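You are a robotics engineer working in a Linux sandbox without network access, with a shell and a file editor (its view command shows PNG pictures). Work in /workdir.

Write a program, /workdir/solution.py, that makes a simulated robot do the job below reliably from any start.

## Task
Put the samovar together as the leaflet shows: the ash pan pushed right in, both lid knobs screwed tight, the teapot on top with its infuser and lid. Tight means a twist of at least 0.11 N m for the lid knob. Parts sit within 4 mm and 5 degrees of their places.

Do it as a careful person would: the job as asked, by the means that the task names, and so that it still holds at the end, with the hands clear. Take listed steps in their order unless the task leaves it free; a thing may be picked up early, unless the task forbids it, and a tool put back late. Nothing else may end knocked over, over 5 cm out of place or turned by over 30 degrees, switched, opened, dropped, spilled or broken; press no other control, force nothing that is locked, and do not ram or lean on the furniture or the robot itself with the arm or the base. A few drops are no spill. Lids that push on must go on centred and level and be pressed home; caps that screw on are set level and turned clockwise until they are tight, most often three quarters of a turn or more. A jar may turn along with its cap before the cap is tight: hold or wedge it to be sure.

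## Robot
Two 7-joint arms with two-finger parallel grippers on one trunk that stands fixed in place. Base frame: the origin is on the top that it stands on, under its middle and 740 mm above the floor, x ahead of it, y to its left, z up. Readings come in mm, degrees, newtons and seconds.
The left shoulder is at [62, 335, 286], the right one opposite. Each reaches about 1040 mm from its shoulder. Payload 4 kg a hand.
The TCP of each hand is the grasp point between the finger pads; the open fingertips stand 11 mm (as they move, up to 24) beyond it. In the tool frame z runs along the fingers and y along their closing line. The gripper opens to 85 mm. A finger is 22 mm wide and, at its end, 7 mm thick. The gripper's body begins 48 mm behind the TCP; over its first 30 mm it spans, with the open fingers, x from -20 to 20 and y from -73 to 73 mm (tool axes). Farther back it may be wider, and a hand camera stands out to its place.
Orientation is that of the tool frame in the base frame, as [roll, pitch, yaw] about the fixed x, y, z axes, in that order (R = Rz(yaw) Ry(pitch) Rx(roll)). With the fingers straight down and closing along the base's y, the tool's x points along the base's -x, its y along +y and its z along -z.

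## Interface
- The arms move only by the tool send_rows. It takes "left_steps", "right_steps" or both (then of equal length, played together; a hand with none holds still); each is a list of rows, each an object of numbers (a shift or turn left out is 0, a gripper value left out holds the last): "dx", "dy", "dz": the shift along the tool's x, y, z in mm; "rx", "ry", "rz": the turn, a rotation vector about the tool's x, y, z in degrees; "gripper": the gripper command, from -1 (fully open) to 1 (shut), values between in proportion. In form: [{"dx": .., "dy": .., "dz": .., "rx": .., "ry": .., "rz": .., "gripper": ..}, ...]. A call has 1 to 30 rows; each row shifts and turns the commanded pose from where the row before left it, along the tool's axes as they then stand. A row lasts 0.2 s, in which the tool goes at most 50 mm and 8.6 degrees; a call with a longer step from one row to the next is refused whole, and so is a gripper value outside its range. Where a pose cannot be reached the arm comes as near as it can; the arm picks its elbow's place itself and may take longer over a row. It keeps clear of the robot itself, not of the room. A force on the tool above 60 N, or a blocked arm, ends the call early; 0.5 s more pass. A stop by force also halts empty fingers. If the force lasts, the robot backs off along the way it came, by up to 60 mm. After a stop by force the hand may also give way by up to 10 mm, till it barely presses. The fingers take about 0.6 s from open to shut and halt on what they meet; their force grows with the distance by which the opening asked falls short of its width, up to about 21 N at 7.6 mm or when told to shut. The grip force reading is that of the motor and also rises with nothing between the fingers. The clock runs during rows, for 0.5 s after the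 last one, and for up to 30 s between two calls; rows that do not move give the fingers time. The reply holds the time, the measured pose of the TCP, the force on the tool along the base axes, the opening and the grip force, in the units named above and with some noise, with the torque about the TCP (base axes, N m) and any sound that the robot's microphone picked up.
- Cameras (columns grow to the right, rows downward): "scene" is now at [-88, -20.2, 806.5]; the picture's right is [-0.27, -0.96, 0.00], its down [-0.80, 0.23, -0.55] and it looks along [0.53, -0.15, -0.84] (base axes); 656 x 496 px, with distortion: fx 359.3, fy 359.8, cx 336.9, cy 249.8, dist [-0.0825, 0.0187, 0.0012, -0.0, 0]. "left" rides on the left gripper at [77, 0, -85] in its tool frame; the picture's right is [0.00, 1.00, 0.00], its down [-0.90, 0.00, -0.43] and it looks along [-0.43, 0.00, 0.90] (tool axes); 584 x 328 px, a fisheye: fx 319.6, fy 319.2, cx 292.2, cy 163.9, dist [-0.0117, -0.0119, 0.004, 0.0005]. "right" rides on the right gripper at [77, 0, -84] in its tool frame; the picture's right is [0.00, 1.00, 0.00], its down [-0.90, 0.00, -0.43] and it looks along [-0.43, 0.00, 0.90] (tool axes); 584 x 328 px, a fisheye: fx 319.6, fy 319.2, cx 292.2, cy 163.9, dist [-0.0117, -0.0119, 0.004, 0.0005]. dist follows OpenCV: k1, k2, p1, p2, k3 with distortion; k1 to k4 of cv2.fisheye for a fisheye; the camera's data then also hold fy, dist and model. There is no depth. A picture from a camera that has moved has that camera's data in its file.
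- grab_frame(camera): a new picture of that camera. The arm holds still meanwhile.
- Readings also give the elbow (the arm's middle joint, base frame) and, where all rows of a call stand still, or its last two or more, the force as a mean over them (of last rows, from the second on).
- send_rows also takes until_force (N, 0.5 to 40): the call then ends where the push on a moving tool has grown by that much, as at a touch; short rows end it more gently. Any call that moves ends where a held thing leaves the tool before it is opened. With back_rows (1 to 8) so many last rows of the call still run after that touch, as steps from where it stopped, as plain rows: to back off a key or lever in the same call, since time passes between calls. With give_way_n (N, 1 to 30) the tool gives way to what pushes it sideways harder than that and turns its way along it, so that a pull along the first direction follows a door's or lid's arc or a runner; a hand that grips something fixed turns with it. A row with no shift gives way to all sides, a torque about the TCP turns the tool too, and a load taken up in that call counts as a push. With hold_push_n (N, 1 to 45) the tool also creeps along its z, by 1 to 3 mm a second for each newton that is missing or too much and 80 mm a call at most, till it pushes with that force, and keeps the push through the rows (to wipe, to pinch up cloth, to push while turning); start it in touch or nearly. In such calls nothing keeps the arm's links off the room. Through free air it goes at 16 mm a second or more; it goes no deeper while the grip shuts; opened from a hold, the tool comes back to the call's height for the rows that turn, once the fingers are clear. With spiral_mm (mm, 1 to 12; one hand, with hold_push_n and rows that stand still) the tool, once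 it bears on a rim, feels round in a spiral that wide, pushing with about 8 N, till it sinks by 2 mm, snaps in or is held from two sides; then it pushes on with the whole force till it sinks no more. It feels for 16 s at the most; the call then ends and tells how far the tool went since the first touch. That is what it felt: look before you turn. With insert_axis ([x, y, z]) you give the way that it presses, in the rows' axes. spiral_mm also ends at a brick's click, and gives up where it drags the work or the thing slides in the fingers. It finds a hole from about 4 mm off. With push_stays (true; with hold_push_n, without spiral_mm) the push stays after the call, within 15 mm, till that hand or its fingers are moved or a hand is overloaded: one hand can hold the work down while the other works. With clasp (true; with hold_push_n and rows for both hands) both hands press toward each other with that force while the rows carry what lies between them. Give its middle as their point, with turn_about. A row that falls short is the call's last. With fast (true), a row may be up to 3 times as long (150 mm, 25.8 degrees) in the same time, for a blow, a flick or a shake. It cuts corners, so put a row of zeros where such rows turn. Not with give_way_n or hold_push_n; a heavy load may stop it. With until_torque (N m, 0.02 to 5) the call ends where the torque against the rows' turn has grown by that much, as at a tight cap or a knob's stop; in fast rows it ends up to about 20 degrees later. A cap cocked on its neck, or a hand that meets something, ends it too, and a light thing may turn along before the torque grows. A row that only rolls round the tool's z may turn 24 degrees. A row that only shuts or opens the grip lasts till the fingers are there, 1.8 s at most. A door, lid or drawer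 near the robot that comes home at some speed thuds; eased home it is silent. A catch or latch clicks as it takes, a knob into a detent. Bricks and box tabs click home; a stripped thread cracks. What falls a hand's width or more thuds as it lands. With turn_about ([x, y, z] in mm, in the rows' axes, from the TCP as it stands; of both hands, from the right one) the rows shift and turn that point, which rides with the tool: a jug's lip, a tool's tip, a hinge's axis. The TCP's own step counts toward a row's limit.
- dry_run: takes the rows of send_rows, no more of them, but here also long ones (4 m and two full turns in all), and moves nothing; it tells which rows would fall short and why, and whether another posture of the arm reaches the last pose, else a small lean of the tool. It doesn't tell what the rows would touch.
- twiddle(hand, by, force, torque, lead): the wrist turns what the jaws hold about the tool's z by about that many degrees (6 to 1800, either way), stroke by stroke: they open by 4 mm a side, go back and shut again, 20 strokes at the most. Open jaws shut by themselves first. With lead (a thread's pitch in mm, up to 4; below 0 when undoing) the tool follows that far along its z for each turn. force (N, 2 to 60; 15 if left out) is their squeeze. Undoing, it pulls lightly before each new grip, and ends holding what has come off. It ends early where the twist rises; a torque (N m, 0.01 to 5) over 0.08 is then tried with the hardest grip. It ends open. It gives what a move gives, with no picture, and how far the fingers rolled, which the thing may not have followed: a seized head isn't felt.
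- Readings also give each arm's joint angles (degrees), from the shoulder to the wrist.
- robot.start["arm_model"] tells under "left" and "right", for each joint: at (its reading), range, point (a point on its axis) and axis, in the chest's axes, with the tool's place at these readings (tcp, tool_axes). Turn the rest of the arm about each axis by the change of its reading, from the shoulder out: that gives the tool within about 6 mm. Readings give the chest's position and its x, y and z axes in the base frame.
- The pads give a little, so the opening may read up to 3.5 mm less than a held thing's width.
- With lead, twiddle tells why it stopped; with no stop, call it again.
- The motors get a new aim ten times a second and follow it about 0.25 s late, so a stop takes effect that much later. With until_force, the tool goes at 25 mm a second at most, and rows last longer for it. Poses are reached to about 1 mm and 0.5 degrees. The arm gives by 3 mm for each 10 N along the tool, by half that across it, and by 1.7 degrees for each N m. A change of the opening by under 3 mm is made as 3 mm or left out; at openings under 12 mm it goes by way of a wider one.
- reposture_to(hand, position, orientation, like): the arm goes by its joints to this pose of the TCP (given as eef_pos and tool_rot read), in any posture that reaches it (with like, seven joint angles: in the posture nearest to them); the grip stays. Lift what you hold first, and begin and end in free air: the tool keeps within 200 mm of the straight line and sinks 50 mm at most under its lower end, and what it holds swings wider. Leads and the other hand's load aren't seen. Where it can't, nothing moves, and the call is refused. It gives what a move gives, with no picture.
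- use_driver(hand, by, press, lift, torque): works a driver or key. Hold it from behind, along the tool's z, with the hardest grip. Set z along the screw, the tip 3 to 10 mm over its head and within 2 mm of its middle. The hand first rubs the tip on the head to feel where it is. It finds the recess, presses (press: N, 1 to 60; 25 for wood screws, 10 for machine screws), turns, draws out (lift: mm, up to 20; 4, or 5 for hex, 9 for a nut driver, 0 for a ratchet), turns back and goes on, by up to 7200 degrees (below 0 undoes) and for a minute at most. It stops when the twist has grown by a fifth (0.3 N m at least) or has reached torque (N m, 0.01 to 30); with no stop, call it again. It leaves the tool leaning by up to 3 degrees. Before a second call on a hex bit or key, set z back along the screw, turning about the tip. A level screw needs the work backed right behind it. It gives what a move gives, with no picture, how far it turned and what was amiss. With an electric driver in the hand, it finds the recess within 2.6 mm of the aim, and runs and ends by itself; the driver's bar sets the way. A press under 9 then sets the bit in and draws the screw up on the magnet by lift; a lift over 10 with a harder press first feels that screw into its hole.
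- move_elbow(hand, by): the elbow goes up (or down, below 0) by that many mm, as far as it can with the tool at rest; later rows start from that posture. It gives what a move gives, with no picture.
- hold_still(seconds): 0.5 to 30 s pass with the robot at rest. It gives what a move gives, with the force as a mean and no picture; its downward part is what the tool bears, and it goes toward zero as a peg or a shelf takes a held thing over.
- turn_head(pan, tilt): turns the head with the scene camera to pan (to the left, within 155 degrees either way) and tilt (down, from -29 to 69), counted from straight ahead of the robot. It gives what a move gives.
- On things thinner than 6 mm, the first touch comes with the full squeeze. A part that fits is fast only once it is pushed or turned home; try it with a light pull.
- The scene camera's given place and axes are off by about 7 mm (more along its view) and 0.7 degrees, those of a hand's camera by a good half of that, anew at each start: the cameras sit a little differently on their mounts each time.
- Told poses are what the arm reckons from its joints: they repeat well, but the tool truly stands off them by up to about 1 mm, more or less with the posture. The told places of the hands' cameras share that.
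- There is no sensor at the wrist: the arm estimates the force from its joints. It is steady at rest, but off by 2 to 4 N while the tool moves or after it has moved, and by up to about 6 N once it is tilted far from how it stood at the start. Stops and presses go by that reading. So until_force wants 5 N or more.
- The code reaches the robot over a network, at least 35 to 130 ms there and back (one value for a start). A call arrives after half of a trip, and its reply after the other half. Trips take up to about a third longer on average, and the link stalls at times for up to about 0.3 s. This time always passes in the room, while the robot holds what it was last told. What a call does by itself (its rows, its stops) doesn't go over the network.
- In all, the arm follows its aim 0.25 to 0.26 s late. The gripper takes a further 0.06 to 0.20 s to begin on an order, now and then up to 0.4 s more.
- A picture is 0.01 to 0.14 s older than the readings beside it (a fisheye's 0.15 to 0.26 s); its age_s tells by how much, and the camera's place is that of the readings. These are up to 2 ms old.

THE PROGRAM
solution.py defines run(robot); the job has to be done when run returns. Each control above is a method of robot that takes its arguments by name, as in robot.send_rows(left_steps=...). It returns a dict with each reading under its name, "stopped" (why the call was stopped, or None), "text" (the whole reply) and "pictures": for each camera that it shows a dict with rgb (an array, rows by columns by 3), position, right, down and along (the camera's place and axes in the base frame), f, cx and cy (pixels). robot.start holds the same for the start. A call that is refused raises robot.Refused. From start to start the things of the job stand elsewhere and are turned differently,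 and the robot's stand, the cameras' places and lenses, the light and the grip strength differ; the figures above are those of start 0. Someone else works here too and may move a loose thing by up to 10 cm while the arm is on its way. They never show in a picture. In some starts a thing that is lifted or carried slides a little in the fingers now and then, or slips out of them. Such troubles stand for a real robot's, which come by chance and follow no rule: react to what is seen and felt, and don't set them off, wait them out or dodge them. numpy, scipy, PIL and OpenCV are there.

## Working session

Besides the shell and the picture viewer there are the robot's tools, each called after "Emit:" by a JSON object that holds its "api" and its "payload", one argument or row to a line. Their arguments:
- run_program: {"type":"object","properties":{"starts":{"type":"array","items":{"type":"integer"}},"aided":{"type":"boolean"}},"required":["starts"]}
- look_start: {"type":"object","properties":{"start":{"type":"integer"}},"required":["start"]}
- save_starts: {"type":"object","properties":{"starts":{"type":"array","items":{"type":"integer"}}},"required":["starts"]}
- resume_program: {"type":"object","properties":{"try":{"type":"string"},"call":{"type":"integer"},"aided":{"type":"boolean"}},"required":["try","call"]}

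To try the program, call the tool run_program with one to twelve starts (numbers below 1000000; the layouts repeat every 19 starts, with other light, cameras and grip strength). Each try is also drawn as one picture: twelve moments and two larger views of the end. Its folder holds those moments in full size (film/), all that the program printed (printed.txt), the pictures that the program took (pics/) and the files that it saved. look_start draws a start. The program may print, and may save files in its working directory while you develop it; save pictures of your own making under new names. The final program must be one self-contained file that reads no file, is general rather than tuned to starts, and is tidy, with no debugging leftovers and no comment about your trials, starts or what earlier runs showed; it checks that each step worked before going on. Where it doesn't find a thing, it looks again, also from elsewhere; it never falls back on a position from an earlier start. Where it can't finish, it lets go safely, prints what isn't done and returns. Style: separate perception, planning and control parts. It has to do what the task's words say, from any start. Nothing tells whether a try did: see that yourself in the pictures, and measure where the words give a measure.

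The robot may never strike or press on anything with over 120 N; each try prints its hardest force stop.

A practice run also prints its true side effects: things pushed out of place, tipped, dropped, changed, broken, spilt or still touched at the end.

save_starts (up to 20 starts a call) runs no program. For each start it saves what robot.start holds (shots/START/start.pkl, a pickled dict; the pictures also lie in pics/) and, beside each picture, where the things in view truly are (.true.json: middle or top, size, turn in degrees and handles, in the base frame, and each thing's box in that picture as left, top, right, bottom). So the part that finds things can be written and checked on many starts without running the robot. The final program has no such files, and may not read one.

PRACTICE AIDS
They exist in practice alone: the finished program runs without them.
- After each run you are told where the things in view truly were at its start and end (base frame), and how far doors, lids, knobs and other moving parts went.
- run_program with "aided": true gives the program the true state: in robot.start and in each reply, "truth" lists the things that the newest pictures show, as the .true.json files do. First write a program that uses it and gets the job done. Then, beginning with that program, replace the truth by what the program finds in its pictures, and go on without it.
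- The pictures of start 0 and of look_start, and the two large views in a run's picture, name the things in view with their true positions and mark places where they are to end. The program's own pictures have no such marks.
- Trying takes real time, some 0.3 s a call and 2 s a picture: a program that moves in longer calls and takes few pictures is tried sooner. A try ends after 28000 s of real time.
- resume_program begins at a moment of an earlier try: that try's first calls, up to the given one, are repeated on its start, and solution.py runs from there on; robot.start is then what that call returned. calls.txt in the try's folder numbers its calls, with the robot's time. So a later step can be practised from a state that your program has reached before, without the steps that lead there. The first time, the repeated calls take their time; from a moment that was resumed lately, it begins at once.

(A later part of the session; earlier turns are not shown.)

```bash
cd /workdir && cat src/c_parts.py src/d_body.py
```

```text
from b_shape import *  # DEV


def boiler_shape():
    s = Shape()
    s.box((-70, -70, 8.4), (-23, 70, 44.7), BRASS).box((23, -70, 8.4), (70, 70, 44.7), BRASS)
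    s.box((-70, -70, 8.4), (70, 70, 15), BRASS).box((-70, -70, 43), (70, 70, 44.7), BRASS)
    s.box((-23, -69.8, 15), (23, 69, 43), HOLLOW).box((-70, 69, 8.4), (70, 70, 44.7), BRASS)
    for x, y in itertools.product((-58, 58), repeat=2):
        s.tube([(x, y, 0), (x, y, 8.4)], [7, 7], BRASS)
    s.lathe([(60, 44.7, COPPER), (65.5, 55.9, COPPER), (72.3, 74.5, COPPER), (72.5, 142, COPPER), (69, 160.3, COPPER),
             (67, 160.3, IRON), (67, 70, IRON), (56.5, 56, STEEL), (22.6, 56, STEEL), (22.6, 180, STEEL),
             (20.3, 180, HOLLOW), (20.3, 60, HOLLOW), (0, 60, HOLLOW)])
    s.tube([(-65, 0, 76), (-120, 0, 76)], [6.8, 6.8], BRASS)
    s.lathe([(0, 64, BRASS), (11, 64, BRASS), (11, 89.3, BRASS), (5.5, 89.3, HOLLOW), (5.5, 83.5, HOLLOW),
             (0, 83.5, HOLLOW)], (-120, 0, 0))
    return s.tube([(-120, 0, 76), (-146.8, 0, 75.7), (-150.5, 0, 68.4), (-152, 0, 54)], [5] * 4, BRASS)


def pan_shape():
    s = Shape().box((-22, 0, 0.3), (22, 58, 2.3), BLACK).box((-19.7, 58, 1.8), (19.7, 62.8, 19.3), BLACK)
    for low, high in ((-22, 0), (-19, 58)), ((19, 0), (22, 58)), ((-22, 55), (22, 58)), ((-22, 0), (22, 3)):
        s.box((*low, 0.3), (*high, 21.7), BLACK)
    return s.box((-29, -2, 0), (29, 0, 27.6), BRASS).box((-7, -42.5, 8.8), (7, -2, 21), BROWN)


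def handle_shape():
    s = Shape().lathe([(0, 0, BRASS), (4.4, 0, BRASS), (4.8, 2, BRASS), (4.8, 22.5, BRASS), (8, 22.5, BRASS),
                       (8, 25.4, BRASS), (0, 25.4, BRASS)])
    return s.box((-3.6, -14.6, 25.4), (3.6, 14.6, 46.3), BROWN)


def lid_shape():
    s = Shape().lathe([(64, 0, COPPER), (64, 5.9, COPPER), (72, 5.9, COPPER), (72, 8.8, COPPER), (27.6, 15.2, COPPER),
                       (27.6, 29.8, COPPER), (24.1, 29.8, COPPER), (24.1, 14.2, COPPER), (62, 5.9, COPPER),
                       (62, 0, COPPER), (64, 0, COPPER)])
    for x in (-STUD, STUD):
        s.lathe([(7, 8, BRASS), (7, 19.7, BRASS), (2.7, 19.7, BRASS), (2.7, 31.3, BRASS), (0, 31.3, BRASS)], (x, 0, 0))
    return s


def teapot_shape():
    s = Shape().lathe([(0, 0, TEAL), (24.3, 0, TEAL), (24.3, 4.2, TEAL), (29.5, 4.2, TEAL), (37, 17, CREAM),
                       (39.5, 25, TEAL), (40, 37.8, TEAL), (35.8, 46.2, TEAL), (29.4, 55.2, TEAL), (25.8, 59.8, TEAL),
                       (25.8, 71.5, CREAM), (22, 71.5, ANY), (22, 10, ANY), (0, 10, ANY)])
    s.tube([(-39, 0, 25), (-58, 0, 31.5), (-64, 0, 54.2), (-73, 0, 61.5)], [5] * 4, TEAL)
    return s.tube([(27, 0, 49), (52.5, 0, 52), (61.5, 0, 47), (64.5, 0, 36.6), (59, 0, 23), (35, 0, 20.5)], [4] * 6, BLACK)


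def leaflet_shape():
    face, strut = shift(y=-96.5) @ turn(X, 62), shift(y=96.5) @ turn(X, 102)
    return Shape().box((-210, 0, -2), (210, 297, 0), CREAM, face).box((-210, 0, 0), (210, 265, 2), CREAM, strut)


STUD = 55.0
TABLE_DEPTH = 860.0
SHAPES = dict(
    boiler=boiler_shape(), pan=pan_shape(), handle=handle_shape(), lid=lid_shape(), teapot=teapot_shape(),
    leaflet=leaflet_shape(),
    insert=Shape().lathe([(0, 0, IRON), (16.9, 0, IRON), (18.1, 2.2, IRON), (18.1, 89.6, IRON), (22.6, 89.6, IRON),
                          (22.6, 100.3, IRON), (21.9, 101.7, IRON), (15, 101.7, HOLLOW), (15, 5, HOLLOW), (0, 5, HOLLOW)]),
    knob=Shape().lathe([(0, 8, HOLLOW), (3.5, 8, HOLLOW), (3.5, 0, BRASS), (8.4, 0, BRASS), (8.4, 11.4, BLACK),
                        (10.8, 14.6, BLACK), (10.8, 28.4, BLACK), (8.1, 32.8, BLACK), (0, 32.8, BLACK)]),
    ring=Shape().lathe([(24.8, 0, BRASS), (28.8, 0, BRASS), (28.8, 31.9, BRASS), (25.1, 31.9, BRASS), (24.8, 0, BRASS)]),
    infuser=Shape().lathe([(0, 0, STEEL), (17.4, 0, STEEL), (21, 5.5, STEEL), (21, 38.7, STEEL), (25.8, 38.7, STEEL),
                           (25.8, 50.3, STEEL), (19.1, 50.3, IRON), (19.1, 4, STEEL), (0, 4, STEEL)]),
    potlid=Shape().lathe([(0, 0, TEAL), (17, 0, TEAL), (17, 6.5, TEAL), (25.9, 6.5, TEAL), (25.9, 7.8, TEAL),
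                          (16.7, 12, TEAL), (7.4, 13.8, BLACK), (7.4, 27.2, BLACK), (5, 30.3, BLACK), (0, 30.3, BLACK)]),
    block=Shape().box((-80, -22, 0), (80, 22, 15.5), WOOD).lathe(
        [(9.8, 15.5, WOOD), (9.8, 30, WOOD), (5.6, 30, BROWN), (5.6, 17, BROWN), (0, 17, BROWN)], (-56, 0, 0)),
    mast=Shape().tube([(0, 0, 0), (0, 0, 42)], [52, 52], ANY).box((-130, -27, 42), (92, 27, 102), ANY)
    .tube([(-15, 0, 100), (-160, 0, 720)], [30, 30], ANY).tube([(-110, 0, 700), (-110, 0, 900)], [90, 90], ANY),
    wall=Shape().box((-1500, 0, 0), (1500, 400, 1500), ANY),
)
for each in SHAPES.values():
    each.done()

# How often a part looks the same in one turn about its own axis.
ROUND = 24
REPEATS = dict(boiler=1, pan=1, handle=2, insert=ROUND, lid=2, knob=ROUND, ring=ROUND, teapot=1, infuser=ROUND,
               potlid=ROUND, block=1, leaflet=1)

# The ways that a part can rest on the table, as turns about its x and y axes; the first is upright.
RESTS = dict(
    pan=[(0, 0), (180, 0), (0, 90), (0, -90)], handle=[(0, 0), (0, 84)], insert=[(0, 0), (0, 87), (0, 180)],
    lid=[(0, 0), (180, 0)], knob=[(0, 0), (0, 90), (0, 180)], ring=[(0, 0), (0, 90)],
    teapot=[(0, 0), (105, 0), (-105, 0), (180, 0)], infuser=[(0, 0), (0, 82), (0, 180)], potlid=[(0, 0), (0, 133)],
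    boiler=[(0, 0)], block=[(0, 0)], leaflet=[(0, 0)],
)


def resting(kind, rest, x=0.0, y=0.0, yaw=0.0, floor=0.0):
    """The pose of a part that rests in that way with its middle over (x, y)."""
    R = rotation(Z, yaw) @ rotation(Y, rest[1]) @ rotation(X, rest[0])
    middle = R @ SHAPES[kind].centre
    return pose((x - middle[0], y - middle[1], floor - (SHAPES[kind].hull @ R[2]).min()), R)


def alike(kind, T):
    """All poses in which the part looks and works as it does at T."""
    return np.array([T @ turn(Z, 360 * i / REPEATS[kind]) for i in range(REPEATS[kind])])


def finger_tip(opening):
    """How far the fingertips stand beyond the TCP."""
    return np.sqrt(57.0 ** 2 - (opening / 2 - 6.2) ** 2) - 33.0


def fingers_shape(opening):
    """What a hand's camera sees of its own gripper, in the tool's frame."""
    s, y, tip = Shape(), opening / 2, finger_tip(opening)
    for side in (1, -1):
        s.box((-11, side * y, tip - 37.5), (11, side * (y + 7), tip), BLACK)
        s.box((-9, side * (y + 7), tip - 52), (9, side * (y + 14), tip - 6), BLACK)
        s.box((-19.5, side * (y - 1), tip - 56), (19.5, side * (y + 13), tip - 38), BLACK)
        coupler = shift(0, side * (y + 17), tip - 48) @ turn(X, side * (36 - opening / 3))
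        s.box((-14, -11, -45), (14, 11, 6), BLACK, coupler)
        knuckle = shift(0, side * (y + 6), tip - 45) @ turn(X, -side * np.degrees(np.arcsin((y - 6.2) / 57)))
        s.box((-20, -8, -57), (20, 8, 0), BLACK, knuckle)
    return s.done()


@dataclass(eq=False)
class Grip:
    T: np.ndarray  # the tool in the part's frame
    width: float
    lean: float  # of the tool from the part's axis
    spread: float  # the opening with which the hand comes and goes
    cost: float


def grips_at(point, width, holds, headings=(0,), leans=range(-165, 181, 15)):
    """Grips across a point. Each hold says how far from the pads' tips and middles the point lies."""
    found = []
    for yaw, lean, (rank, (depth, aside)) in itertools.product(headings, leans, enumerate(holds)):
        side = np.sign(np.sin(np.radians(2 * lean)).round(6))
        if side or not aside:
            T = pose(point, rotation(Z, yaw)) @ turn(Y, 180 + lean) @ shift(aside * side, 0, depth - finger_tip(width))
            cost = 6 * rank + abs(lean) * (0.5 if lean > 0 else 0.8)
            found += [Grip(T, width, lean, width + 14, cost), Grip(T, width, lean, width + 7, cost + 20)]
    return found


def grips_by_the_ends(length):
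    """Grips for a short round part that lies too close to something to be taken by its sides."""
    T = shift(z=length / 2) @ turn(X, 90) @ turn(Y, 90)
    return [Grip(T @ shift(z=depth - finger_tip(length)), length, 90, length + 10, 110) for depth in (6, 3)]


GRIPS = dict(
    pan=grips_at((0, -28, 15), 14, [(8, 0), (5, 0)], (90, -90)),
    handle=grips_at((0, 0, 37), 29.3, [(8, 0), (5, 0)], leans=range(-75, 76, 15)),
    insert=grips_at((0, 0, 96), 45, [(5.5, 0), (3, 0)]),
    lid=grips_at((0, 0, 23.5), 55.3, [(5.5, 0), (3, 0), (3, 4)], range(0, 180, 15), range(-60, 61, 15)),
    knob=grips_at((0, 0, 22), 21.4, [(6, 0), (6, -5), (3, -4)]) + grips_by_the_ends(32.8),
    ring=grips_at((0, 0, 19), 57.6, [(10, 0), (6, 0)]),
    teapot=grips_at((0, 0, 66.5), 51.6, [(5, 0), (3, 0)], range(0, 360, 15), range(-60, 61, 15)),
    infuser=grips_at((0, 0, 45), 51.6, [(5, 0), (3, 0)]),
    potlid=grips_at((0, 0, 22), 14.8, [(6, 0), (3.5, 0), (3, 4)]),
)


@dataclass
class Seat:
    """Where a part belongs, in the frame of the boiler, and how it goes in."""
    name: str
    on: str
    place: tuple
    depth: float
    way: tuple = (0, 0, -1)


SEATS = [
    Seat("pan", "boiler", (0, -70, 15.5), 63, (0, 1, 0)),
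    Seat("handle", "boiler", (-120, 0, 66.8), 22.5),
    Seat("insert", "boiler", (0, 0, 90.2), 90),
    Seat("lid", "boiler", (0, 0, 154.3), 22),
    Seat("knob 1", "lid", (-STUD, 0, 174.0), 12),
    Seat("knob 2", "lid", (STUD, 0, 174.0), 12),
    Seat("ring", "lid", (0, 0, 184.1), 7),
    Seat("teapot", "ring", (0, 0, 210.3), 5.7),
    Seat("infuser", "teapot", (0, 0, 242.9), 39),
    Seat("potlid", "infuser", (0, 0, 287.9), 5.5),
]


def kind_of(name):
    return name.split()[0]
from c_parts import *  # DEV


def spin_matrices(axis, angles):
    K = np.cross(np.eye(3), axis)
    a = np.radians(angles)[:, None, None]
    return np.eye(3) + np.sin(a) * K + (1 - np.cos(a)) * (K @ K)


def hand_balls(opening):
    """Balls (x, y, z, radius) that cover the gripper and its camera, in the tool's frame."""
    y, tip, knuckle = opening / 2, finger_tip(opening), 60 + opening / 12
    half = [(x, y + dy, tip - 0.5, 0.5) for x in (-10.5, 0, 10.5) for dy in (0.5, 6.5)]
    half += [(x, y + dy, tip - dz, 3.5) for x in (-7.5, 0, 7.5) for dy in (3.5, 9.5) for dz in (9, 17, 25, 33)]
    half += [(x, y + 11, tip - 42, 9) for x in (-7, 7)] + [(x, y + 21, tip - 52, 12) for x in (-8, 8)]
    half += [(x, knuckle - 13, tip - 86, 16) for x in (-7, 7)] + [(0, (y + knuckle) / 2 + 4, tip - 69, 17)]
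    half += [(0, 18, -70, 24), (0, 44, -92, 24), (45, 25, -165, 36)]
    middle = [(0, 0, -100, 42), (0, 0, -125, 42), (0, 0, -150, 46), (78, 0, -99, 28), (50, 0, -122, 28)]
    return np.vstack([half, np.multiply(half, (1, -1, 1, 1)), middle])


class Arm:
    """Kinematics of one arm; joint angles come as arrays of shape (n, 7)."""

    # Balls that cover the links: between which joints, how far along, and the radius.
    LINKS = np.array([(0, 1, -0.6, 55), (0, 1, 0, 52), (0, 1, 0.5, 52), (1, 3, 0, 62), (1, 3, 0.15, 56), (1, 3, 0.3, 54),
                      (1, 3, 0.45, 54), (1, 3, 0.6, 54), (1, 3, 0.75, 56), (1, 3, 0.88, 60), (3, 5, 0, 66),
                      (3, 5, 0.2, 56), (3, 5, 0.4, 50), (3, 5, 0.6, 48), (3, 5, 0.8, 52), (5, 6, 0, 56),
                      (5, 6, 0.35, 52), (5, 6, 0.7, 46), (5, 6, 1, 46), (5, 6, 1.3, 44)])

    def __init__(self, model, chest):
        points, axes = np.array(model["point"], float), unit(model["axis"])
        tool = pose(model["tcp"], Rotation.from_matrix(np.array(model["tool_axes"]).T).as_matrix())
        for i, angle in enumerate(model["at"]):
            back = pose(points[i]) @ turn(axes[i], -angle) @ pose(-points[i])
            points[i + 1:], axes[i + 1:] = apply(back, points[i + 1:]), axes[i + 1:] @ back[:3, :3].T
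            tool = back @ tool
        self.points, self.axes, self.tool = apply(chest, points), axes @ chest[:3, :3].T, chest @ tool
        self.signs = np.sign(self.axes[:, 1] + self.axes[:, 2])
        self.low, self.high = np.array(model["range"], float).T
        self.low[5] = 5.0
        self.shoulder = self.points[1]
        self.upper, self.fore = self.points[3, 2] - self.points[1, 2], self.points[5, 2] - self.points[3, 2]
        self.hand = self.tool[2, 3] - self.points[5, 2]

    def forward(self, q):
        """Joint points, joint axes and the tool's pose."""
        q = np.atleast_2d(q)
        R, p = np.tile(np.eye(3), (len(q), 1, 1)), np.tile(self.points[0], (len(q), 1))
        points, axes = np.empty((len(q), 7, 3)), np.empty((len(q), 7, 3))
        links = np.diff(np.vstack([self.points, self.tool[:3, 3]]), axis=0)
        for i in range(7):
            points[:, i], axes[:, i] = p, R @ self.axes[i]
            R = R @ spin_matrices(self.axes[i], q[:, i])
            p = p + R @ links[i]
        T = np.tile(np.eye(4), (len(q), 1, 1))
        T[:, :3, :3], T[:, :3, 3] = R @ self.tool[:3, :3], p
        return points, axes, T

    def tool_pose(self, q):
        return self.forward(q)[2][0]

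    def link_balls(self, q):
        """The middles of the links' balls, and the tool's pose."""
        points, _, T = self.forward(q)
        a, b, s = self.LINKS[:, 0].astype(int), self.LINKS[:, 1].astype(int), self.LINKS[:, 2:3]
        return points[:, a] * (1 - s) + points[:, b] * s, T

    def balls(self, q, opening):
        """All balls of the arm in one posture."""
        links, T = self.link_balls(q)
        hand = hand_balls(opening)
        return np.vstack([np.c_[links[0], self.LINKS[:, 3]], np.c_[apply(T[0], hand[:, :3]), hand[:, 3]]])

    def slack(self, q):
        """How far the joints are from their ends."""
        return np.minimum(q - self.low, self.high - q).min(axis=-1)

    def reaches(self, T):
        span = np.linalg.norm(T[..., :3, 3] - self.hand * T[..., :3, 2] - self.shoulder, axis=-1)
        return (span > 260) & (span < self.upper + self.fore - 8)

    def refine(self, q, T, rounds=5):
        """The postures nearest to q that put the tool at T, and which of them do."""
        q = np.array(q, float, ndmin=2)
        for i in range(rounds + 1):
            points, axes, now = self.forward(q)
            D = T[..., :3, :3] @ now[:, :3, :3].transpose(0, 2, 1)
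            twist = 0.5 * np.stack([D[:, 2, 1] - D[:, 1, 2], D[:, 0, 2] - D[:, 2, 0], D[:, 1, 0] - D[:, 0, 1]], 1)
            error = np.hstack([T[..., :3, 3] - now[:, :3, 3], 300 * twist])
            done = np.linalg.norm(error, axis=1) < 0.3
            if i == rounds or done.all():
                return q, done
            J = np.concatenate([np.cross(axes, now[:, None, :3, 3] - points), 300 * axes], axis=2)
            step = J @ np.linalg.solve(J.transpose(0, 2, 1) @ J + 20 * np.eye(6), error[..., None])
            q += np.clip(np.degrees(step[..., 0]), -15, 15)

    def postures(self, T):
        """Rough postures that put the tool at T with the elbow in a row of places."""
        if not self.reaches(T):
            return np.empty((0, 7))
        reach = T[:3, 3] - self.hand * T[:3, 2] - self.shoulder
        span = np.linalg.norm(reach)
        along = reach / span
        up = unit(Z - along * along[2] + 1e-6 * X)
        foot = (span ** 2 + self.upper ** 2 - self.fore ** 2) / (2 * span)
        a = np.radians(np.arange(-90, 91, 10))[:, None]
        elbow = foot * along + np.sqrt(self.upper ** 2 - foot ** 2) * (np.cos(a) * up + np.sin(a) * np.cross(along, up))
        side, elbow = np.repeat([1, -1], len(elbow)), np.tile(elbow, (2, 1))
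        q1 = np.degrees(np.arctan2(side * elbow[:, 1], side * elbow[:, 0]))
        q2 = side * np.degrees(np.arccos(np.clip(elbow[:, 2] / self.upper, -1, 1)))
        R = spin_matrices(Z, q1) @ spin_matrices(Y, q2)
        fore = np.einsum("nji,nj->ni", R, unit(reach - elbow))
        q3, q4 = np.degrees(np.arctan2(fore[:, 1], fore[:, 0])), np.degrees(np.arccos(fore[:, 2]))
        R = R @ spin_matrices(Z, q3) @ spin_matrices(Y, q4)
        W = R.transpose(0, 2, 1) @ T[:3, :3] @ self.tool[:3, :3].T
        q5, q7 = np.degrees(np.arctan2(W[:, 1, 2], W[:, 0, 2])), np.degrees(np.arctan2(W[:, 2, 1], -W[:, 2, 0]))
        q = np.column_stack([q1, q2, q3, q4, q5, np.degrees(np.arccos(np.clip(W[:, 2, 2], -1, 1))), q7]) * self.signs
        return q[self.slack(q) > 3]


@dataclass
class World:
    """What is known to stand where."""
    things: dict = field(default_factory=lambda: {"mast": np.eye(4)})
    table: tuple = None  # its pose and its half sizes
    fitted: list = field(default_factory=list)

    def changed(self, **poses):
        """A copy with some things elsewhere, or without those given as None."""
        things = {name: T for name, T in {**self.things, **poses}.items() if T is not None}
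        return World(things, self.table, self.fitted)

    def middle(self, name):
        return apply(self.things[name], SHAPES[kind_of(name)].centre)

    def inside_table(self, points):
        T, half = self.table
        return (half - np.abs(apply(inverse(T), points)[..., :2])).min(-1)

    def room(self, centres, radii, enough=40.0):
        """The least gap between each set of balls and the table or the things on it."""
        points, radii = centres.reshape(-1, 3), np.broadcast_to(radii, centres.shape[:-1]).ravel()
        d = np.minimum(points[:, 2] - radii, enough)
        for name, T in self.things.items():
            shape = SHAPES[kind_of(name)]
            near = np.flatnonzero(np.sum((points - self.middle(name)) ** 2, 1) < (shape.radius + radii + enough) ** 2)
            if len(near):
                d[near] = np.minimum(d[near], shape.distance((points[near] - T[:3, 3]) @ T[:3, :3]) - radii[near])
        return d.reshape(centres.shape[:-1]).min(-1)
```

```bash
cd /workdir && cat src/e_camera.py src/h_control.py
```

```text
from d_body import *  # DEV

# ======================================================================================
# Perception
# ======================================================================================


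class Picture:
    """One picture with its camera. Pixels are (column, row)."""

    def __init__(self, camera, data, mount=np.eye(4)):
        axes = Rotation.from_matrix(np.column_stack([data["right"], data["down"], data["along"]])).as_matrix()
        self.camera, self.told = camera, pose(data["position"], axes)
        self.T = self.told @ mount
        self.focal, self.middle = np.array([data["f"], data.get("fy", data["f"])]), np.array([data["cx"], data["cy"]])
        self.fisheye, self.dist = data.get("model") == "fisheye", np.array(data.get("dist", np.zeros(5)), float)
        self.rgb = np.asarray(data["rgb"], np.float32) / 255
        self.open = np.ones(self.rgb.shape[:2], np.uint8)

    @property
    def eye(self):
        return self.T[:3, 3]

    def distort(self, xy):
        k, r2 = self.dist, np.sum(xy ** 2, -1, keepdims=True)
        if self.fisheye:
            return xy * (1 + r2 * (k[0] + r2 * (k[1] + r2 * (k[2] + r2 * k[3]))))
        r2, cross = np.minimum(r2, 2.5), 2 * xy[..., :1] * xy[..., 1:]
        return xy * (1 + r2 * (k[0] + r2 * (k[1] + r2 * k[4]))) + k[2:4] * cross + k[3:1:-1] * (r2 + 2 * xy ** 2)

    def project(self, points):
        p = (points - self.eye) @ self.T[:3, :3]
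        if self.fisheye:
            xy = unit(p[..., :2]) * np.minimum(np.arctan2(np.hypot(p[..., :1], p[..., 1:2]), p[..., 2:]), 1.6)
        else:
            xy = np.clip(p[..., :2] / np.maximum(p[..., 2:], 1.0), -5, 5)
        return self.distort(xy) * self.focal + self.middle

    def rays(self, pixels):
        xy = seen = (pixels - self.middle) / self.focal
        for _ in range(8):
            xy = xy + seen - self.distort(xy)
        r = np.linalg.norm(xy, axis=-1, keepdims=True)
        p = np.concatenate([unit(xy) * np.sin(r), np.cos(r)] if self.fisheye else [xy, np.ones_like(r)], -1)
        return unit(p) @ self.T[:3, :3].T

    def on_level(self, pixels, z=0.0):
        rays = self.rays(pixels)
        return self.eye + rays * (z - self.eye[2]) / np.minimum(rays[..., 2:], -0.02)

    def pixel_size(self, point):
        return np.linalg.norm(point - self.eye) / self.focal[0]

    def silhouette(self, lumps, grow=0):
        """A mask of what these convex sets of points cover."""
        mask = np.zeros_like(self.open)
        for points in lumps:
            points = points[(points - self.eye) @ self.T[:3, 2] > 5]
            if len(points):
                cv2.fillConvexPoly(mask, cv2.convexHull(self.project(points).round().astype(np.int32)), 1)
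        return cv2.dilate(mask, np.ones((2 * grow + 1,) * 2, np.uint8))

    def outline_of(self, shape, T, grow=0):
        return self.silhouette((apply(T, points) for points in shape.lumps()), grow)

    def hide_balls(self, balls):
        a = np.linspace(0, 2 * np.pi, 12, endpoint=False)[:, None]
        circle = np.cos(a) * X + np.sin(a) * Y
        discs = (apply(frame(ball[:3], ball[:3] - self.eye, self.T[:3, 0]), (ball[3] + 8) * circle) for ball in balls)
        self.open[self.silhouette(discs) > 0] = 0

    def shows(self, points):
        return sample(self.open, self.project(points), cv2.INTER_NEAREST) > 0


def sample(image, pixels, how=cv2.INTER_LINEAR):
    """The image's values at pixels of any array shape; zero outside."""
    flat = pixels.reshape(-1, 2).astype(np.float32)
    padded = np.vstack([flat, np.zeros((1000 - len(flat) % 1000, 2), np.float32)]).reshape(-1, 1000, 2)
    return cv2.remap(image, padded, None, how).reshape(-1, *image.shape[2:])[:len(flat)].reshape(pixels.shape[:-1] + image.shape[2:])


def tints(rgb, white):
    """Redness, yellowness and brightness as logarithms, all zero for the table."""
    log = np.log(rgb / white + 0.03)
    return np.stack([log[..., 0] - log[..., 1], log[..., 1] - log[..., 2], np.log(np.mean(rgb / white, -1) + 0.03)], -1)


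def table_white(rgb):
    """The table's colour among these samples: the commonest of the pale, bright ones."""
    t = tints(rgb, np.ones(3))
    rgb = rgb[np.abs(t[:, :2]).max(1) < max(0.25, np.percentile(np.abs(t[:, :2]).max(1), 5))]
    white = np.median(rgb[rgb.mean(1) >= np.percentile(rgb.mean(1), 50)], 0)
    t = tints(rgb, white)
    return np.median(rgb[(np.abs(t[:, :2]).max(1) < 0.08) & (np.abs(t[:, 2]) < 0.3)], 0)


def find_table(pictures):
    """The rectangle that holds most of what looks like the table: its pose and half sizes."""
    cell, reach = 8.0, 1400
    grid = np.mgrid[-reach:reach:cell, -reach:reach:cell, 0:1].transpose(1, 2, 3, 0)[:, :, 0]
    ahead = (np.abs(grid[..., 0] - 250) < 250) & (np.abs(grid[..., 1]) < 300)
    votes, counts = np.zeros((2, *grid.shape[:2]), np.float32)
    for picture in pictures:
        seen, rgb = picture.shows(grid), sample(cv2.blur(picture.rgb, (3, 3)), picture.project(grid))
        if (seen & ahead).sum() > 300:
            t = tints(rgb, table_white(rgb[seen & ahead]))
            votes += seen * np.where((np.abs(t[..., :2]).max(-1) < 0.07) & (t[..., 2] > -0.5), 1, -1)
            counts += seen
    votes, best = votes / np.maximum(counts, 1) - 0.02, (-np.inf,)
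    for yaw in np.arange(-45, 45, 1.0):
        turned = sample(votes, (grid @ rotation(Z, yaw).T)[..., 1::-1] / cell + reach / cell)
        total, low, high = cv2.integral(turned), np.full(2, len(votes) // 2 - 15), np.full(2, len(votes) // 2 + 15)
        for axis in (0, 1) * 3:
            sums = np.take(total, high[1 - axis], 1 - axis) - np.take(total, low[1 - axis], 1 - axis)
            high[axis] = np.argmax(sums - np.minimum.accumulate(sums))
            low[axis] = np.argmin(sums[:high[axis] + 1])
        best = max(best, (sums[high[1]] - sums[low[1]], yaw, *low, *high))
    low, high = (np.reshape(best[2:], (2, 2)) - 0.5) * cell - reach
    return turn(Z, best[1]) @ shift(*(low + high) / 2), (high - low) / 2


def wall_behind(table, leaflet):
    """The wall runs along the table's long edge at the leaflet's back."""
    T, half = table
    if half[0] < half[1]:
        T, half = T @ turn(Z, 90), half[::-1]
    if T[:3, 1] @ leaflet[:3, 1] < 0:
        T = T @ turn(Z, 180)
    return T @ shift(y=min(half[1], TABLE_DEPTH - half[1]) + 10)
from g_plan import *  # DEV
from e_camera import *  # DEV

# ======================================================================================
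# Control
# ======================================================================================


class Rig:
    """The robot's controls, with poses as matrices."""

    def __init__(self, robot):
        self.robot, self.reading = robot, robot.start
        chest = pose(self.reading["chest position"], np.array(self.reading["chest axes"]).T)
        self.arms = {hand: Arm(self.reading["arm_model"][hand], chest) for hand in HANDS}

    def call(self, control, **arguments):
        """Runs a control and returns why it stopped early, if it did."""
        try:
            self.reading = getattr(self.robot, control)(**arguments)
        except self.robot.Refused as refusal:
            raise Trouble(f"{control} was refused: {refusal}")
        return self.reading["stopped"]

    def posture(self, hand):
        return np.array(self.reading[f"{hand}_joint angles"], float)

    def postures(self):
        return {hand: self.posture(hand) for hand in HANDS}

    def tool(self, hand):
        R = Rotation.from_euler("xyz", self.reading[f"{hand}_tool_rot"], degrees=True).as_matrix()
        return pose(self.reading[f"{hand}_eef_pos"], R)

    def opening(self, hand):
        return self.reading[f"{hand}_opening"]

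    def force(self, hand):
        return np.array(self.reading[f"{hand}_contact_force"], float)

    def rows(self, hand, rows, **options):
        return self.call("send_rows", **{f"{hand}_steps": rows}, **options)

    def open_to(self, hand, opening):
        self.rows(hand, [{"gripper": float(np.clip(1 - opening / 42.5, -1, 1))}])

    def line(self, hand, target, step=20.0, **options):
        """Moves the tool straight to a pose, by about that many mm a row."""
        start = self.tool(hand)
        distance, angle = gap(start, target)
        count = int(np.clip(np.ceil(max(distance / step, angle / 4)), 1, 30))
        poses = [between(start, target, i / count) for i in range(count + 1)]
        moves = [inverse(a) @ b for a, b in zip(poses, poses[1:])]
        rows = [dict(zip(("dx", "dy", "dz", "rx", "ry", "rz"), map(float, [*m[:3, 3], *rotvec(m[:3, :3])]))) for m in moves]
        return self.rows(hand, rows, **options)

    def swing_to(self, hand, q):
        """Goes to a posture by the joints."""
        T = self.arms[hand].tool_pose(q)
        angles = Rotation.from_matrix(T[:3, :3]).as_euler("xyz", degrees=True)
        return self.call("reposture_to", hand=hand, position=T[:3, 3].tolist(), orientation=angles.tolist(), like=q.tolist())

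    def frame(self, camera):
        return self.robot.grab_frame(camera=camera)["pictures"][camera]
```

```bash
cd /workdir && cat src/g_plan.py
```

```text
from d_body import *  # DEV

# ======================================================================================
# Planning
# ======================================================================================

HOVER = 75.0  # how far back from a grip the hand looks at the part
STANDOFF = 25.0  # how far ahead of its seat a part is held for the last look
LIFT = 70.0
JOINT_WEIGHTS = np.array([1.0, 1.0, 0.8, 1.0, 0.7, 0.7, 0.5])


@dataclass
class Stance:
    """A tool pose at which something is done, with the posture from which the way to it starts."""
    T: np.ndarray
    q: np.ndarray
    end: np.ndarray
    cost: float


@dataclass
class Transfer:
    name: str
    hand: str
    grip: Grip
    pick: Stance
    place: Stance
    seated: bool
    cost: float


def other(hand):
    return HANDS[1 - HANDS.index(hand)]


def way_in(seat, boiler):
    """The offsets from its final pose through which a part comes; without a seat it is put down from above."""
    if seat is None:
        return np.array([LIFT * Z, 0 * Z])
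    back = -boiler[:3, :3] @ seat.way
    if back[2] > 0.5:
        return np.array([back * (seat.depth + STANDOFF), 0 * Z])
    return np.array([back * (seat.depth + 10) + 60 * Z, back * (seat.depth + 10), 0 * Z])


def grips_for(kind, seat):
    """The grips that may serve, the best first. A knob is screwed on from straight above."""
    return sorted((grip for grip in GRIPS[kind] if not (seat and kind == "knob" and grip.lean)), key=lambda g: g.cost)


def steps_along(offsets, step=12.0):
    return np.vstack([np.linspace(a, b, int(np.linalg.norm(b - a) / step) + 2) for a, b in zip(offsets, offsets[1:])])


def load_balls(kind, held):
    """Balls that stand for a part whose pose in the tool's frame is held."""
    return np.c_[apply(held, SHAPES[kind].skin), np.zeros(len(SHAPES[kind].skin))]


def swept_room(world, tools, balls, offsets=np.zeros((1, 3)), back=(0.0,)):
    """For each tool pose, the least gap while it goes through the offsets and back along its own axis."""
    centres = np.einsum("nij,kj->nki", tools[:, :3, :3], balls[:, :3]) + tools[:, None, :3, 3]
    shifts = offsets[None] - np.array(back)[None, :, None] * tools[:, None, :3, 2]
    return world.room(centres[:, None] + shifts[:, :, None], balls[:, 3], 12.0).min(1)


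class Planner:
    """Chooses grips, postures and ways, always for one arm with the other one parked."""

    def __init__(self, arms):
        self.arms, self.parks = arms, {}
        self.random = np.random.default_rng(0)

    def room(self, world, hand, q, balls=np.empty((0, 4)), beside=None):
        """For each posture, the least gap from the links and the tool's balls to the room and the robot."""
        arm = self.arms[hand]
        links, T = arm.link_balls(q)
        tool = np.einsum("nij,kj->nki", T[:, :3, :3], balls[:, :3]) + T[:, None, :3, 3]
        centres, radii = np.concatenate([links, tool], 1), np.r_[arm.LINKS[:, 3], balls[:, 3]]
        d = world.room(centres[:, 4:], radii[4:])
        coarse = np.flatnonzero((radii > 20) | (np.arange(len(radii)) % 6 == 0))
        centres, radii = centres[:, coarse], radii[coarse]
        fixed = self.arms[other(hand)].balls(self.parks[other(hand)] if beside is None else beside, 85.0)
        fixed = fixed[fixed[:, 3] > 10]
        apart = cdist(centres.reshape(-1, 3), fixed[:, :3]).reshape(len(links), len(radii), -1)
        d = np.minimum(d, (apart - radii[:, None] - fixed[:, 3]).min((1, 2)) - 10)
        own = np.linalg.norm(centres[:, 15:, None] - centres[:, None, :8], axis=-1)
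        return np.minimum(d, (own - radii[15:, None] - radii[:8]).min((1, 2)))

    def strain(self, hand, q, near):
        """What a posture costs for being near the joints' ends, twisted, or far from the one before."""
        return (np.maximum(0, 22 - self.arms[hand].slack(q)) + 0.06 * (np.abs(q[:, 2]) + np.abs(q[:, 4]))
                + 0.08 * np.linalg.norm((q - near) * JOINT_WEIGHTS, axis=1))

    def stance(self, world, hand, tools, tracks, costs, near, balls):
        """The best of these tool poses. From the posture found, the arm can follow that pose's track of offsets."""
        arm, rough = self.arms[hand], []
        for T, track, cost in zip(tools, tracks, costs):
            q = arm.postures(moved(T, track[0]))
            if len(q) and all(arm.reaches(moved(T, offset)) for offset in track[1:]):
                rough.append((cost + self.strain(hand, q, near).min(), cost, T, track, q))
        best = None
        for bound, cost, T, track, q in sorted(rough, key=lambda item: item[0]):
            if best and best.cost < bound + 3:
                break
            path, good = [], np.ones(len(q), bool)
            for offset in track:
                q, done = arm.refine(q, moved(T, offset), 7)
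                good &= done & (arm.slack(q) > 5)
                path.append(q)
            if good.any():
                path = np.array(path)[:, good]
                room = self.room(world, hand, path.reshape(-1, 7), balls).reshape(len(track), -1).min(0)
                total = np.mean([self.strain(hand, q, near) for q in path], 0) + 0.5 * (40 - room) + 1e3 * (room < 6)
                i = total.argmin()
                if total[i] < 1e3 and (best is None or cost + total[i] < best.cost):
                    best = Stance(T, path[0, i], path[-1, i], cost + total[i])
        return best

    def grip_stance(self, world, hand, name, poses, grip, near, way=None):
        """How to take a part at one of these poses or, given its way in, how to bring it there and let go."""
        tools = poses @ grip.T
        keep = (tools[:, 2, 2] < 0.05) & self.arms[hand].reaches(tools)
        without, there = world.changed(**{name: None}), world.changed(**{name: poses[0]})
        carried = steps_along(np.array([LIFT * Z, 0 * Z]) if way is None else way)
        room = np.full(len(tools), np.inf)
        for scene, opening, how in ((without, grip.width, {}), (there, grip.spread, {}),
                                    (there, grip.spread, dict(back=np.linspace(8, HOVER, 6))),
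                                    (without, grip.width, dict(offsets=carried))):
            if not keep.any():
                return None
            room[keep] = np.minimum(room[keep], swept_room(scene, tools[keep], hand_balls(opening), **how))
            keep &= room > 1.0
        tools, backs = tools[keep], -HOVER * tools[keep, :3, 2]
        tracks = [[back, 0 * Z, LIFT * Z] if way is None else [*way, back] for back in backs]
        costs = 3 * np.maximum(0, 4 - room[keep]) + 0.6 * np.maximum(0, np.degrees(np.arccos(-0.999 * tools[:, 2, 2])) - 45)
        return self.stance(without, hand, tools, tracks, costs, near, np.empty((0, 4)))

    def transfer(self, world, name, goal, seat, postures, picks):
        """The best way to carry a part to a goal in one grip. picks keeps what is known of taking it."""
        kind, best = kind_of(name), None
        way = way_in(seat, world.things["boiler"])
        for grip in grips_for(kind, seat):
            if best and best.cost < grip.cost + 12:
                break
            for hand in HANDS:
                if (hand, grip) not in picks:
                    picks[hand, grip] = self.grip_stance(world, hand, name, alike(kind, world.things[name]), grip, postures[hand])
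                pick = picks[hand, grip]
                place = pick and self.grip_stance(world, hand, name, alike(kind, goal), grip, pick.end, way)
                if place:
                    parked = np.abs(postures[other(hand)] - self.parks[other(hand)]).max() < 10
                    cost = grip.cost + pick.cost + place.cost + (0 if parked else 6)
                    if best is None or cost < best.cost:
                        best = Transfer(name, hand, grip, pick, place, seat is not None, cost)
        return best

    def free_spots(self, world, name, keep_off=()):
        """Clear places on the table to put a part down at, the handiest first."""
        grid = np.mgrid[100:800:25, -600:600:25, 0:1].reshape(3, -1).T.astype(float)
        radius = SHAPES[kind_of(name)].radius
        room = world.changed(**{name: None}).room(grid[:, None, None] + [[[0, 0, 200.0]]], 0.0, 200.0)[:, 0]
        for each, T in world.things.items():
            if each != name:
                room = np.minimum(room, cdist(grid[:, :2], apply(T, SHAPES[kind_of(each)].skin)[:, :2]).min(1))
        if len(keep_off):
            room = np.minimum(room, cdist(grid[:, :2], keep_off[:, :2]).min(1))
        room = np.minimum(room, world.inside_table(grid)) - radius
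        reach = cdist(grid[:, :2], [arm.shoulder[:2] for arm in self.arms.values()])
        cost = (np.maximum(0, 110 - room) + 0.3 * np.abs(reach - 480).min(1) + 0.3 * np.maximum(0, reach - 620).max(1)
                + 0.08 * np.linalg.norm(grid - world.middle(name), axis=1) + 1e3 * ((room < 25) | (reach.min(1) < 220)))
        spots = []
        while cost.min() < 1e3 and len(spots) < 5:
            spots.append(grid[cost.argmin()])
            cost[np.linalg.norm(grid - spots[-1], axis=1) < 120] = np.inf
        return spots

    def seat_is_free(self, world, name, goal, seat):
        """Whether the part can come to its seat at all, in whatever grip."""
        kind, way = kind_of(name), way_in(seat, world.things["boiler"])
        loose = world.changed(**dict.fromkeys([name, "boiler", *world.fitted]))
        return swept_room(loose, goal[None], load_balls(kind, np.eye(4)), steps_along(way))[0] > 5 and any(
            self.grip_stance(world, hand, name, alike(kind, goal), grip, self.parks[hand], way)
            for grip in grips_for(kind, seat) for hand in HANDS)

    def put_downs(self, world, name, rest, postures, picks, keep_off=()):
        """Yields ways to put a part down on a free place so that it rests as asked."""
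        kind = kind_of(name)
        yaws = [0] if REPEATS[kind] == ROUND and rest[1] % 180 == 0 else range(0, 360, 30)
        for spot in self.free_spots(world, name, keep_off):
            goals = [resting(kind, rest, *spot[:2], yaw) for yaw in yaws]
            found = [self.transfer(world, name, goal, None, postures, picks) for goal in goals]
            yield from sorted(filter(None, found), key=lambda t: t.cost)

    def next_transfer(self, world, name, goal, seat, postures):
        """Straight to the seat if that can be done well, else to a place on the table that brings it closer."""
        if not self.seat_is_free(world, name, goal, seat):
            return None
        kind, picks = kind_of(name), {}
        direct = self.transfer(world, name, goal, seat, postures, picks)
        if direct and direct.cost < 95:
            return direct
        for first in itertools.islice(self.put_downs(world, name, RESTS[kind][0], postures, picks), 30):
            there = world.changed(**{name: first.place.T @ inverse(first.grip.T)})
            second = self.transfer(there, name, goal, seat, self.parks, {})
            if second and (direct is None or second.cost < direct.cost - 25):
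                return first
        tilt = angle_between(world.things[name][:3, 2], Z)
        rests = [rest for rest in RESTS[kind][1:] if angle_between(resting(kind, rest)[:3, 2], Z) < tilt + 20]
        return direct or next((t for rest in rests for t in self.put_downs(world, name, rest, postures, picks)), None)

    def make_way(self, world, name, goal, seat, postures):
        """How to put a loose part aside that hinders this one; None if there is no such part."""
        track = np.vstack([goal[:3, 3] + steps_along(way_in(seat, world.things["boiler"]) * 2), world.middle(name)])
        apart = {each: cdist([world.middle(each)], track).min() for each in world.things
                 if kind_of(each) in GRIPS and each not in (name, *world.fitted)}
        near = sorted((each for each in apart if apart[each] < 170), key=apart.get)
        for group in [[each] for each in near] + [near] * (len(near) > 1):
            if self.next_transfer(world.changed(**dict.fromkeys(group)), name, goal, seat, postures):
                for each, rest in ((each, rest) for each in group for rest in RESTS[kind_of(each)]):
                    for plan in self.put_downs(world, each, rest, postures, {}, track):
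                        return plan
        return None

    def route(self, world, hand, start, goal, balls, beside=None):
        """Postures to go through from start to goal, or None."""
        arm, ends = self.arms[hand], np.array([start, goal])
        at_ends = self.room(world, hand, ends, balls, beside)

        def clear(q, margin):
            allowed = (at_ends - 2 + 0.7 * cdist(q, ends, "chebyshev")).min(1)
            return self.room(world, hand, q, balls, beside) >= np.minimum(allowed, margin)

        raised = [arm.refine(q, moved(arm.tool_pose(q), height * Z), 12) for q in ends for height in (60, 130, 220)]
        anchors = np.vstack([ends, *(q[done] for q, done in raised), self.parks.get(hand, start)])
        for margin, count, spread in ((28, 60, 15), (22, 200, 30), (12, 300, 50)):
            a, b = anchors[self.random.integers(len(anchors), size=(2, count))]
            more = np.vstack([anchors[2:], a + (b - a) * self.random.random((count, 1)) + self.random.normal(0, spread, (count, 7))])
            more = more[(arm.slack(more) > 8) & (arm.forward(more)[2][:, 2, 2] < 0)]
            nodes = np.vstack([ends, more[clear(more, margin)] if len(more) else more])
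            lengths, checked = cdist(nodes * JOINT_WEIGHTS, nodes * JOINT_WEIGHTS) + 12, set()
            for _ in range(150):
                before = dijkstra(lengths, indices=1, return_predecessors=True)[1]
                path = [0]
                while path[-1] >= 0 and path[-1] != 1:
                    path.append(before[path[-1]])
                if path[-1] < 0:
                    break
                for i, j in set(zip(path, path[1:])) - checked:
                    if not clear(np.linspace(nodes[i], nodes[j], int(lengths[i, j] / 2)), margin).all():
                        lengths[i, j] = lengths[j, i] = 0
                        break
                    checked.add((i, j))
                else:
                    return nodes[path[1:]]
        return None

    def choose_parks(self, world, postures):
        """For each arm, a posture with the hand high, close to the shoulder and away from the samovar."""
        self.parks = dict(postures)
        for hand, arm in self.arms.items():
            q = np.array([(q1, 0, 0, 85, 0, 85, np.clip(postures[hand][6], -90, 90)) for q1 in range(-120, 121, 10)], float)
            tool = arm.forward(q)[2][:, :3, 3]
            away = np.minimum(np.linalg.norm((tool - world.middle("boiler"))[:, :2], axis=1), 480)
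            room = world.room(arm.link_balls(q)[0][:, 4:], 120.0)
            self.parks[hand] = q[np.argmax(away + np.minimum(np.abs(tool[:, 1]), 450) + 0.2 * tool[:, 0] + 10 * room)]
```

```bash
cd /workdir && cat dev/exp1.py dev/tw.py; cat solution.py
```

```text
# aided mechanics experiment
from tw import *
from h_control import *
import warnings;warnings.simplefilter('ignore')
np.set_printoptions(suppress=True,linewidth=200,precision=2)
class Exp:
    def __init__(s,robot,start):
        s.rig=r=Rig(robot);s.robot=robot;s.P=Planner(r.arms);s.w=World();s.log=[]
        from simplan import world_of
        s.w=world_of(start%19);s.update(robot.start);s.P.choose_parks(s.w,r.postures());s.held=None
    def update(s,rep):
        s.truth={}
        for t in rep.get('truth',[]):
            k=NAMES.get(t['name'])
            if k is None: continue
            if k=='knob':
                k=min(('knob 1','knob 2'),key=lambda n:np.linalg.norm(s.mid(n)-t['centre']))
            s.truth[k]=t
            if k in s.w.things: s.w.things[k]=truth_pose(t)
    def mid(s,n):
        return s.w.middle(n) if n in s.w.things else s.rig.tool(s.held[0])[:3,3]
    def look(s,h,tag,name=None):
        rep=s.robot.grab_frame(camera=h);s.update(rep)
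        s.log.append(dict(tag=tag,name=name,cam=h,data=rep['pictures'][h],truth=rep.get('truth'),q=s.rig.postures(),op={k:s.rig.opening(k) for k in HANDS},tool=s.rig.tool(h) if h!='scene' else None,things=dict(s.w.things),held=s.held))
        pickle.dump(s.log,open('log.pkl','wb'))
        if name: 
            t=s.truth.get(name);print('    look',tag,name,t and (t['centre'],t['yaw'],t['tilt']),end=' ')
            if t: print('in boiler',(inverse(s.w.things['boiler'])@truth_pose(t))[:3,3],'boiler',s.w.things['boiler'][:2,3],round(heading(s.w.things['boiler'][:3,0])))
            else: print()
    def say(s,tag,h,tgt=None):
        r=s.rig;T=r.tool(h)
        print('   ',tag,'t%.0f'%r.reading['time_s'],'op',r.opening(h),'F',r.force(h),'' if tgt is None else ('err',T[:3,3]-tgt[:3,3],rotvec(T[:3,:3]@tgt[:3,:3].T)),'q',r.posture(h).round(),r.reading['stopped'] or '',{k:v for k,v in r.reading.items() if 'sound' in k or 'heard' in k})
    def travel(s,h,q,balls):
        r=s.rig;o=other(h)
        path=s.P.route(s.w,h,r.posture(h),q,balls,r.posture(o))
        if path is None: raise Trouble('no route')
        for b in path:
            a=r.posture(h)
            for x in np.linspace(a,b,int(np.abs(a-b).max()/70)+2)[1:]:
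                st=r.swing_to(h,x)
                if st or np.abs(r.posture(h)-x).max()>5: print('    swing',st,x.round(),(r.posture(h)-x).round())
                if st: raise Trouble(st)
    def take(s,t):
        r=s.rig;h=t.hand;o=other(h);n=t.name;k=kind_of(n)
        if np.abs(r.posture(o)-s.P.parks[o]).max()>8: s.travel(o,s.P.parks[o],hand_balls(r.opening(o)))
        r.open_to(h,t.grip.spread);s.travel(h,t.pick.q,hand_balls(t.grip.spread));s.say('hover',h,t.pick.T@shift(z=-HOVER))
        for back in (22,0):
            s.look(h,'pick',n)
            T=min(alike(k,s.w.things[n])@t.grip.T,key=lambda T:gap(T,t.pick.T)[1])
            if REPEATS[k]==ROUND and s.w.things[n][2,2]>.9: T=pose(s.w.things[n][:3,3],(t.pick.T@inverse(t.grip.T))[:3,:3])@t.grip.T
            if gap(T,t.pick.T)[0]>8: print('    MOVED');r.line(h,t.pick.T@shift(z=-HOVER));return False
            r.line(h,T@shift(z=-back),until_force=8);s.say('down',h,T@shift(z=-back))
        r.open_to(h,0);s.say('shut',h,T)
        s.held=(h,n,inverse(r.tool(h))@T@inverse(t.grip.T));s.look(h,'shut',n);del s.w.things[n]
        r.line(h,moved(r.tool(h),LIFT*Z));s.say('lift',h);s.look(h,'lift',n)
        return True
    def inhand(s):
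        h,n,H=s.held;t=s.truth.get(n)
        if t: print('    inhand err',apply(inverse(s.rig.tool(h)),t['centre'])-apply(H,SHAPES[kind_of(n)].centre),'tilt',t['tilt'])
    def put(s,t,seat):
        r=s.rig;h,n,H=s.held;k=kind_of(n)
        s.travel(h,t.place.q,np.vstack([hand_balls(t.grip.width),load_balls(k,H)]));s.look(h,'place',n);s.inhand()
        G=t.place.T@inverse(t.grip.T)
        if seat:
            B=s.w.things['boiler'];G[:3,3]=apply(B,seat.place)
            if k=='knob': G[:2,3]=min((apply(s.w.things['lid'],(x,0,0))[:2] for x in (-STUD,STUD)),key=lambda p:np.linalg.norm(p-G[:2,3]))
        T=G@inverse(H);way=way_in(seat,s.w.things['boiler']);d=unit(way[-1]-way[-2]);depth=seat.depth if seat else 0
        for o in way[1:-1]: r.line(h,moved(T,o))
        r.line(h,moved(T,-d*(depth+5)));s.say('entry',h,moved(T,-d*(depth+5)));s.look(h,'entry',n);s.inhand()
        r.line(h,moved(T,d*3),step=4,until_force=7);s.say('in',h,T)
        r.call('hold_still',seconds=0.5);s.say('rest',h,T);s.look(h,'in',n)
        short=(T[:3,3]-r.tool(h)[:3,3])@d
        if seat and short>3 and k!='knob':
            r.rows(h,[{}]*3,hold_push_n=12,spiral_mm=4,insert_axis=(r.tool(h)[:3,:3].T@d).tolist());s.say('spiral',h,T);print(r.reading['text'][-600:]);s.look(h,'in2',n)
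        if k in ('pan','lid') and seat:
            r.line(h,moved(r.tool(h),d*8),step=2,until_force=20);s.say('press',h,T);s.look(h,'press',n)
        if k=='knob' and seat:
            for i in range(3):
                r.call('twiddle',hand=h,by=900,torque=0.16,lead=1.0,force=20);s.say('twiddle',h,T);print({k:v for k,v in r.reading.items() if not k.startswith(('left','right','chest','text','pictures','truth','head'))});s.look(h,'tw',n)
                if r.reading['stopped']: break
        r.open_to(h,t.grip.spread);s.w.things[n]=r.tool(h)@H;s.held=None
        r.line(h,r.tool(h)@shift(z=-30),step=10);s.look(h,'done',n)
        r.line(h,r.tool(h)@shift(z=30-HOVER));s.look(h,'done',n);s.say('back',h)
    def go(s,seats):
        for seat in seats:
            for k in range(5):
                goal=s.w.things['boiler']@pose(seat.place);q=s.rig.postures()
                t=s.P.next_transfer(s.w,seat.name,goal,seat,q) or s.P.make_way(s.w,seat.name,goal,seat,q)
                if t is None: print('NO PLAN',seat.name);break
                print(t.name,t.hand,'seat' if t.seated else 'table','lean',t.grip.lean,'cost',round(t.cost),t.pick.q.round(),t.place.q.round())
                if not s.take(t): continue
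                s.put(t,seat if t.seated else None)
                if t.seated: break
            s.w.fitted.append(seat.name)
# truth world for planner tests
import sys,json,pickle,time
sys.path[:0]=['/workdir/src','/workdir/dev']
from g_plan import *
NAMES={'samovar boiler':'boiler','ash pan':'pan','tap handle':'handle','charcoal insert':'insert','boiler lid':'lid','teapot ring':'ring','enamel teapot':'teapot','tea infuser':'infuser','teapot lid':'potlid','lid knob':'knob','small parts block':'block','samovar leaflet':'leaflet'}
def truth_pose(t):
    k=NAMES[t['name']]
    R=rotation(Z,t['yaw'])@rotation(X,t['tilt'])
    return pose(np.array(t['centre'])-R@SHAPES[k].centre,R)
def truth_things(s):
    th={}
    for c in ('scene','left','right'):
        for t in json.load(open(f'/workdir/shots/{s}/pics/000_{c}.true.json'))['things']:
            th[t['name'],tuple(t['centre'])]=t
    out={};n=0
    for t in th.values():
        k=NAMES[t['name']]
        if k=='knob': n+=1;k+=' %d'%n
        out[k]=truth_pose(t)
    return out
def arms_of(st):
    ch=pose(st['chest position'],np.array(st['chest axes']).T)
    return {h:Arm(st['arm_model'][h],ch) for h in HANDS}
import sys
sys.path[:0]=['/workdir/dev','/workdir/src']
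def run(robot):
    import exp1
    e=exp1.Exp(robot,4)
    e.go(exp1.SEATS)
```

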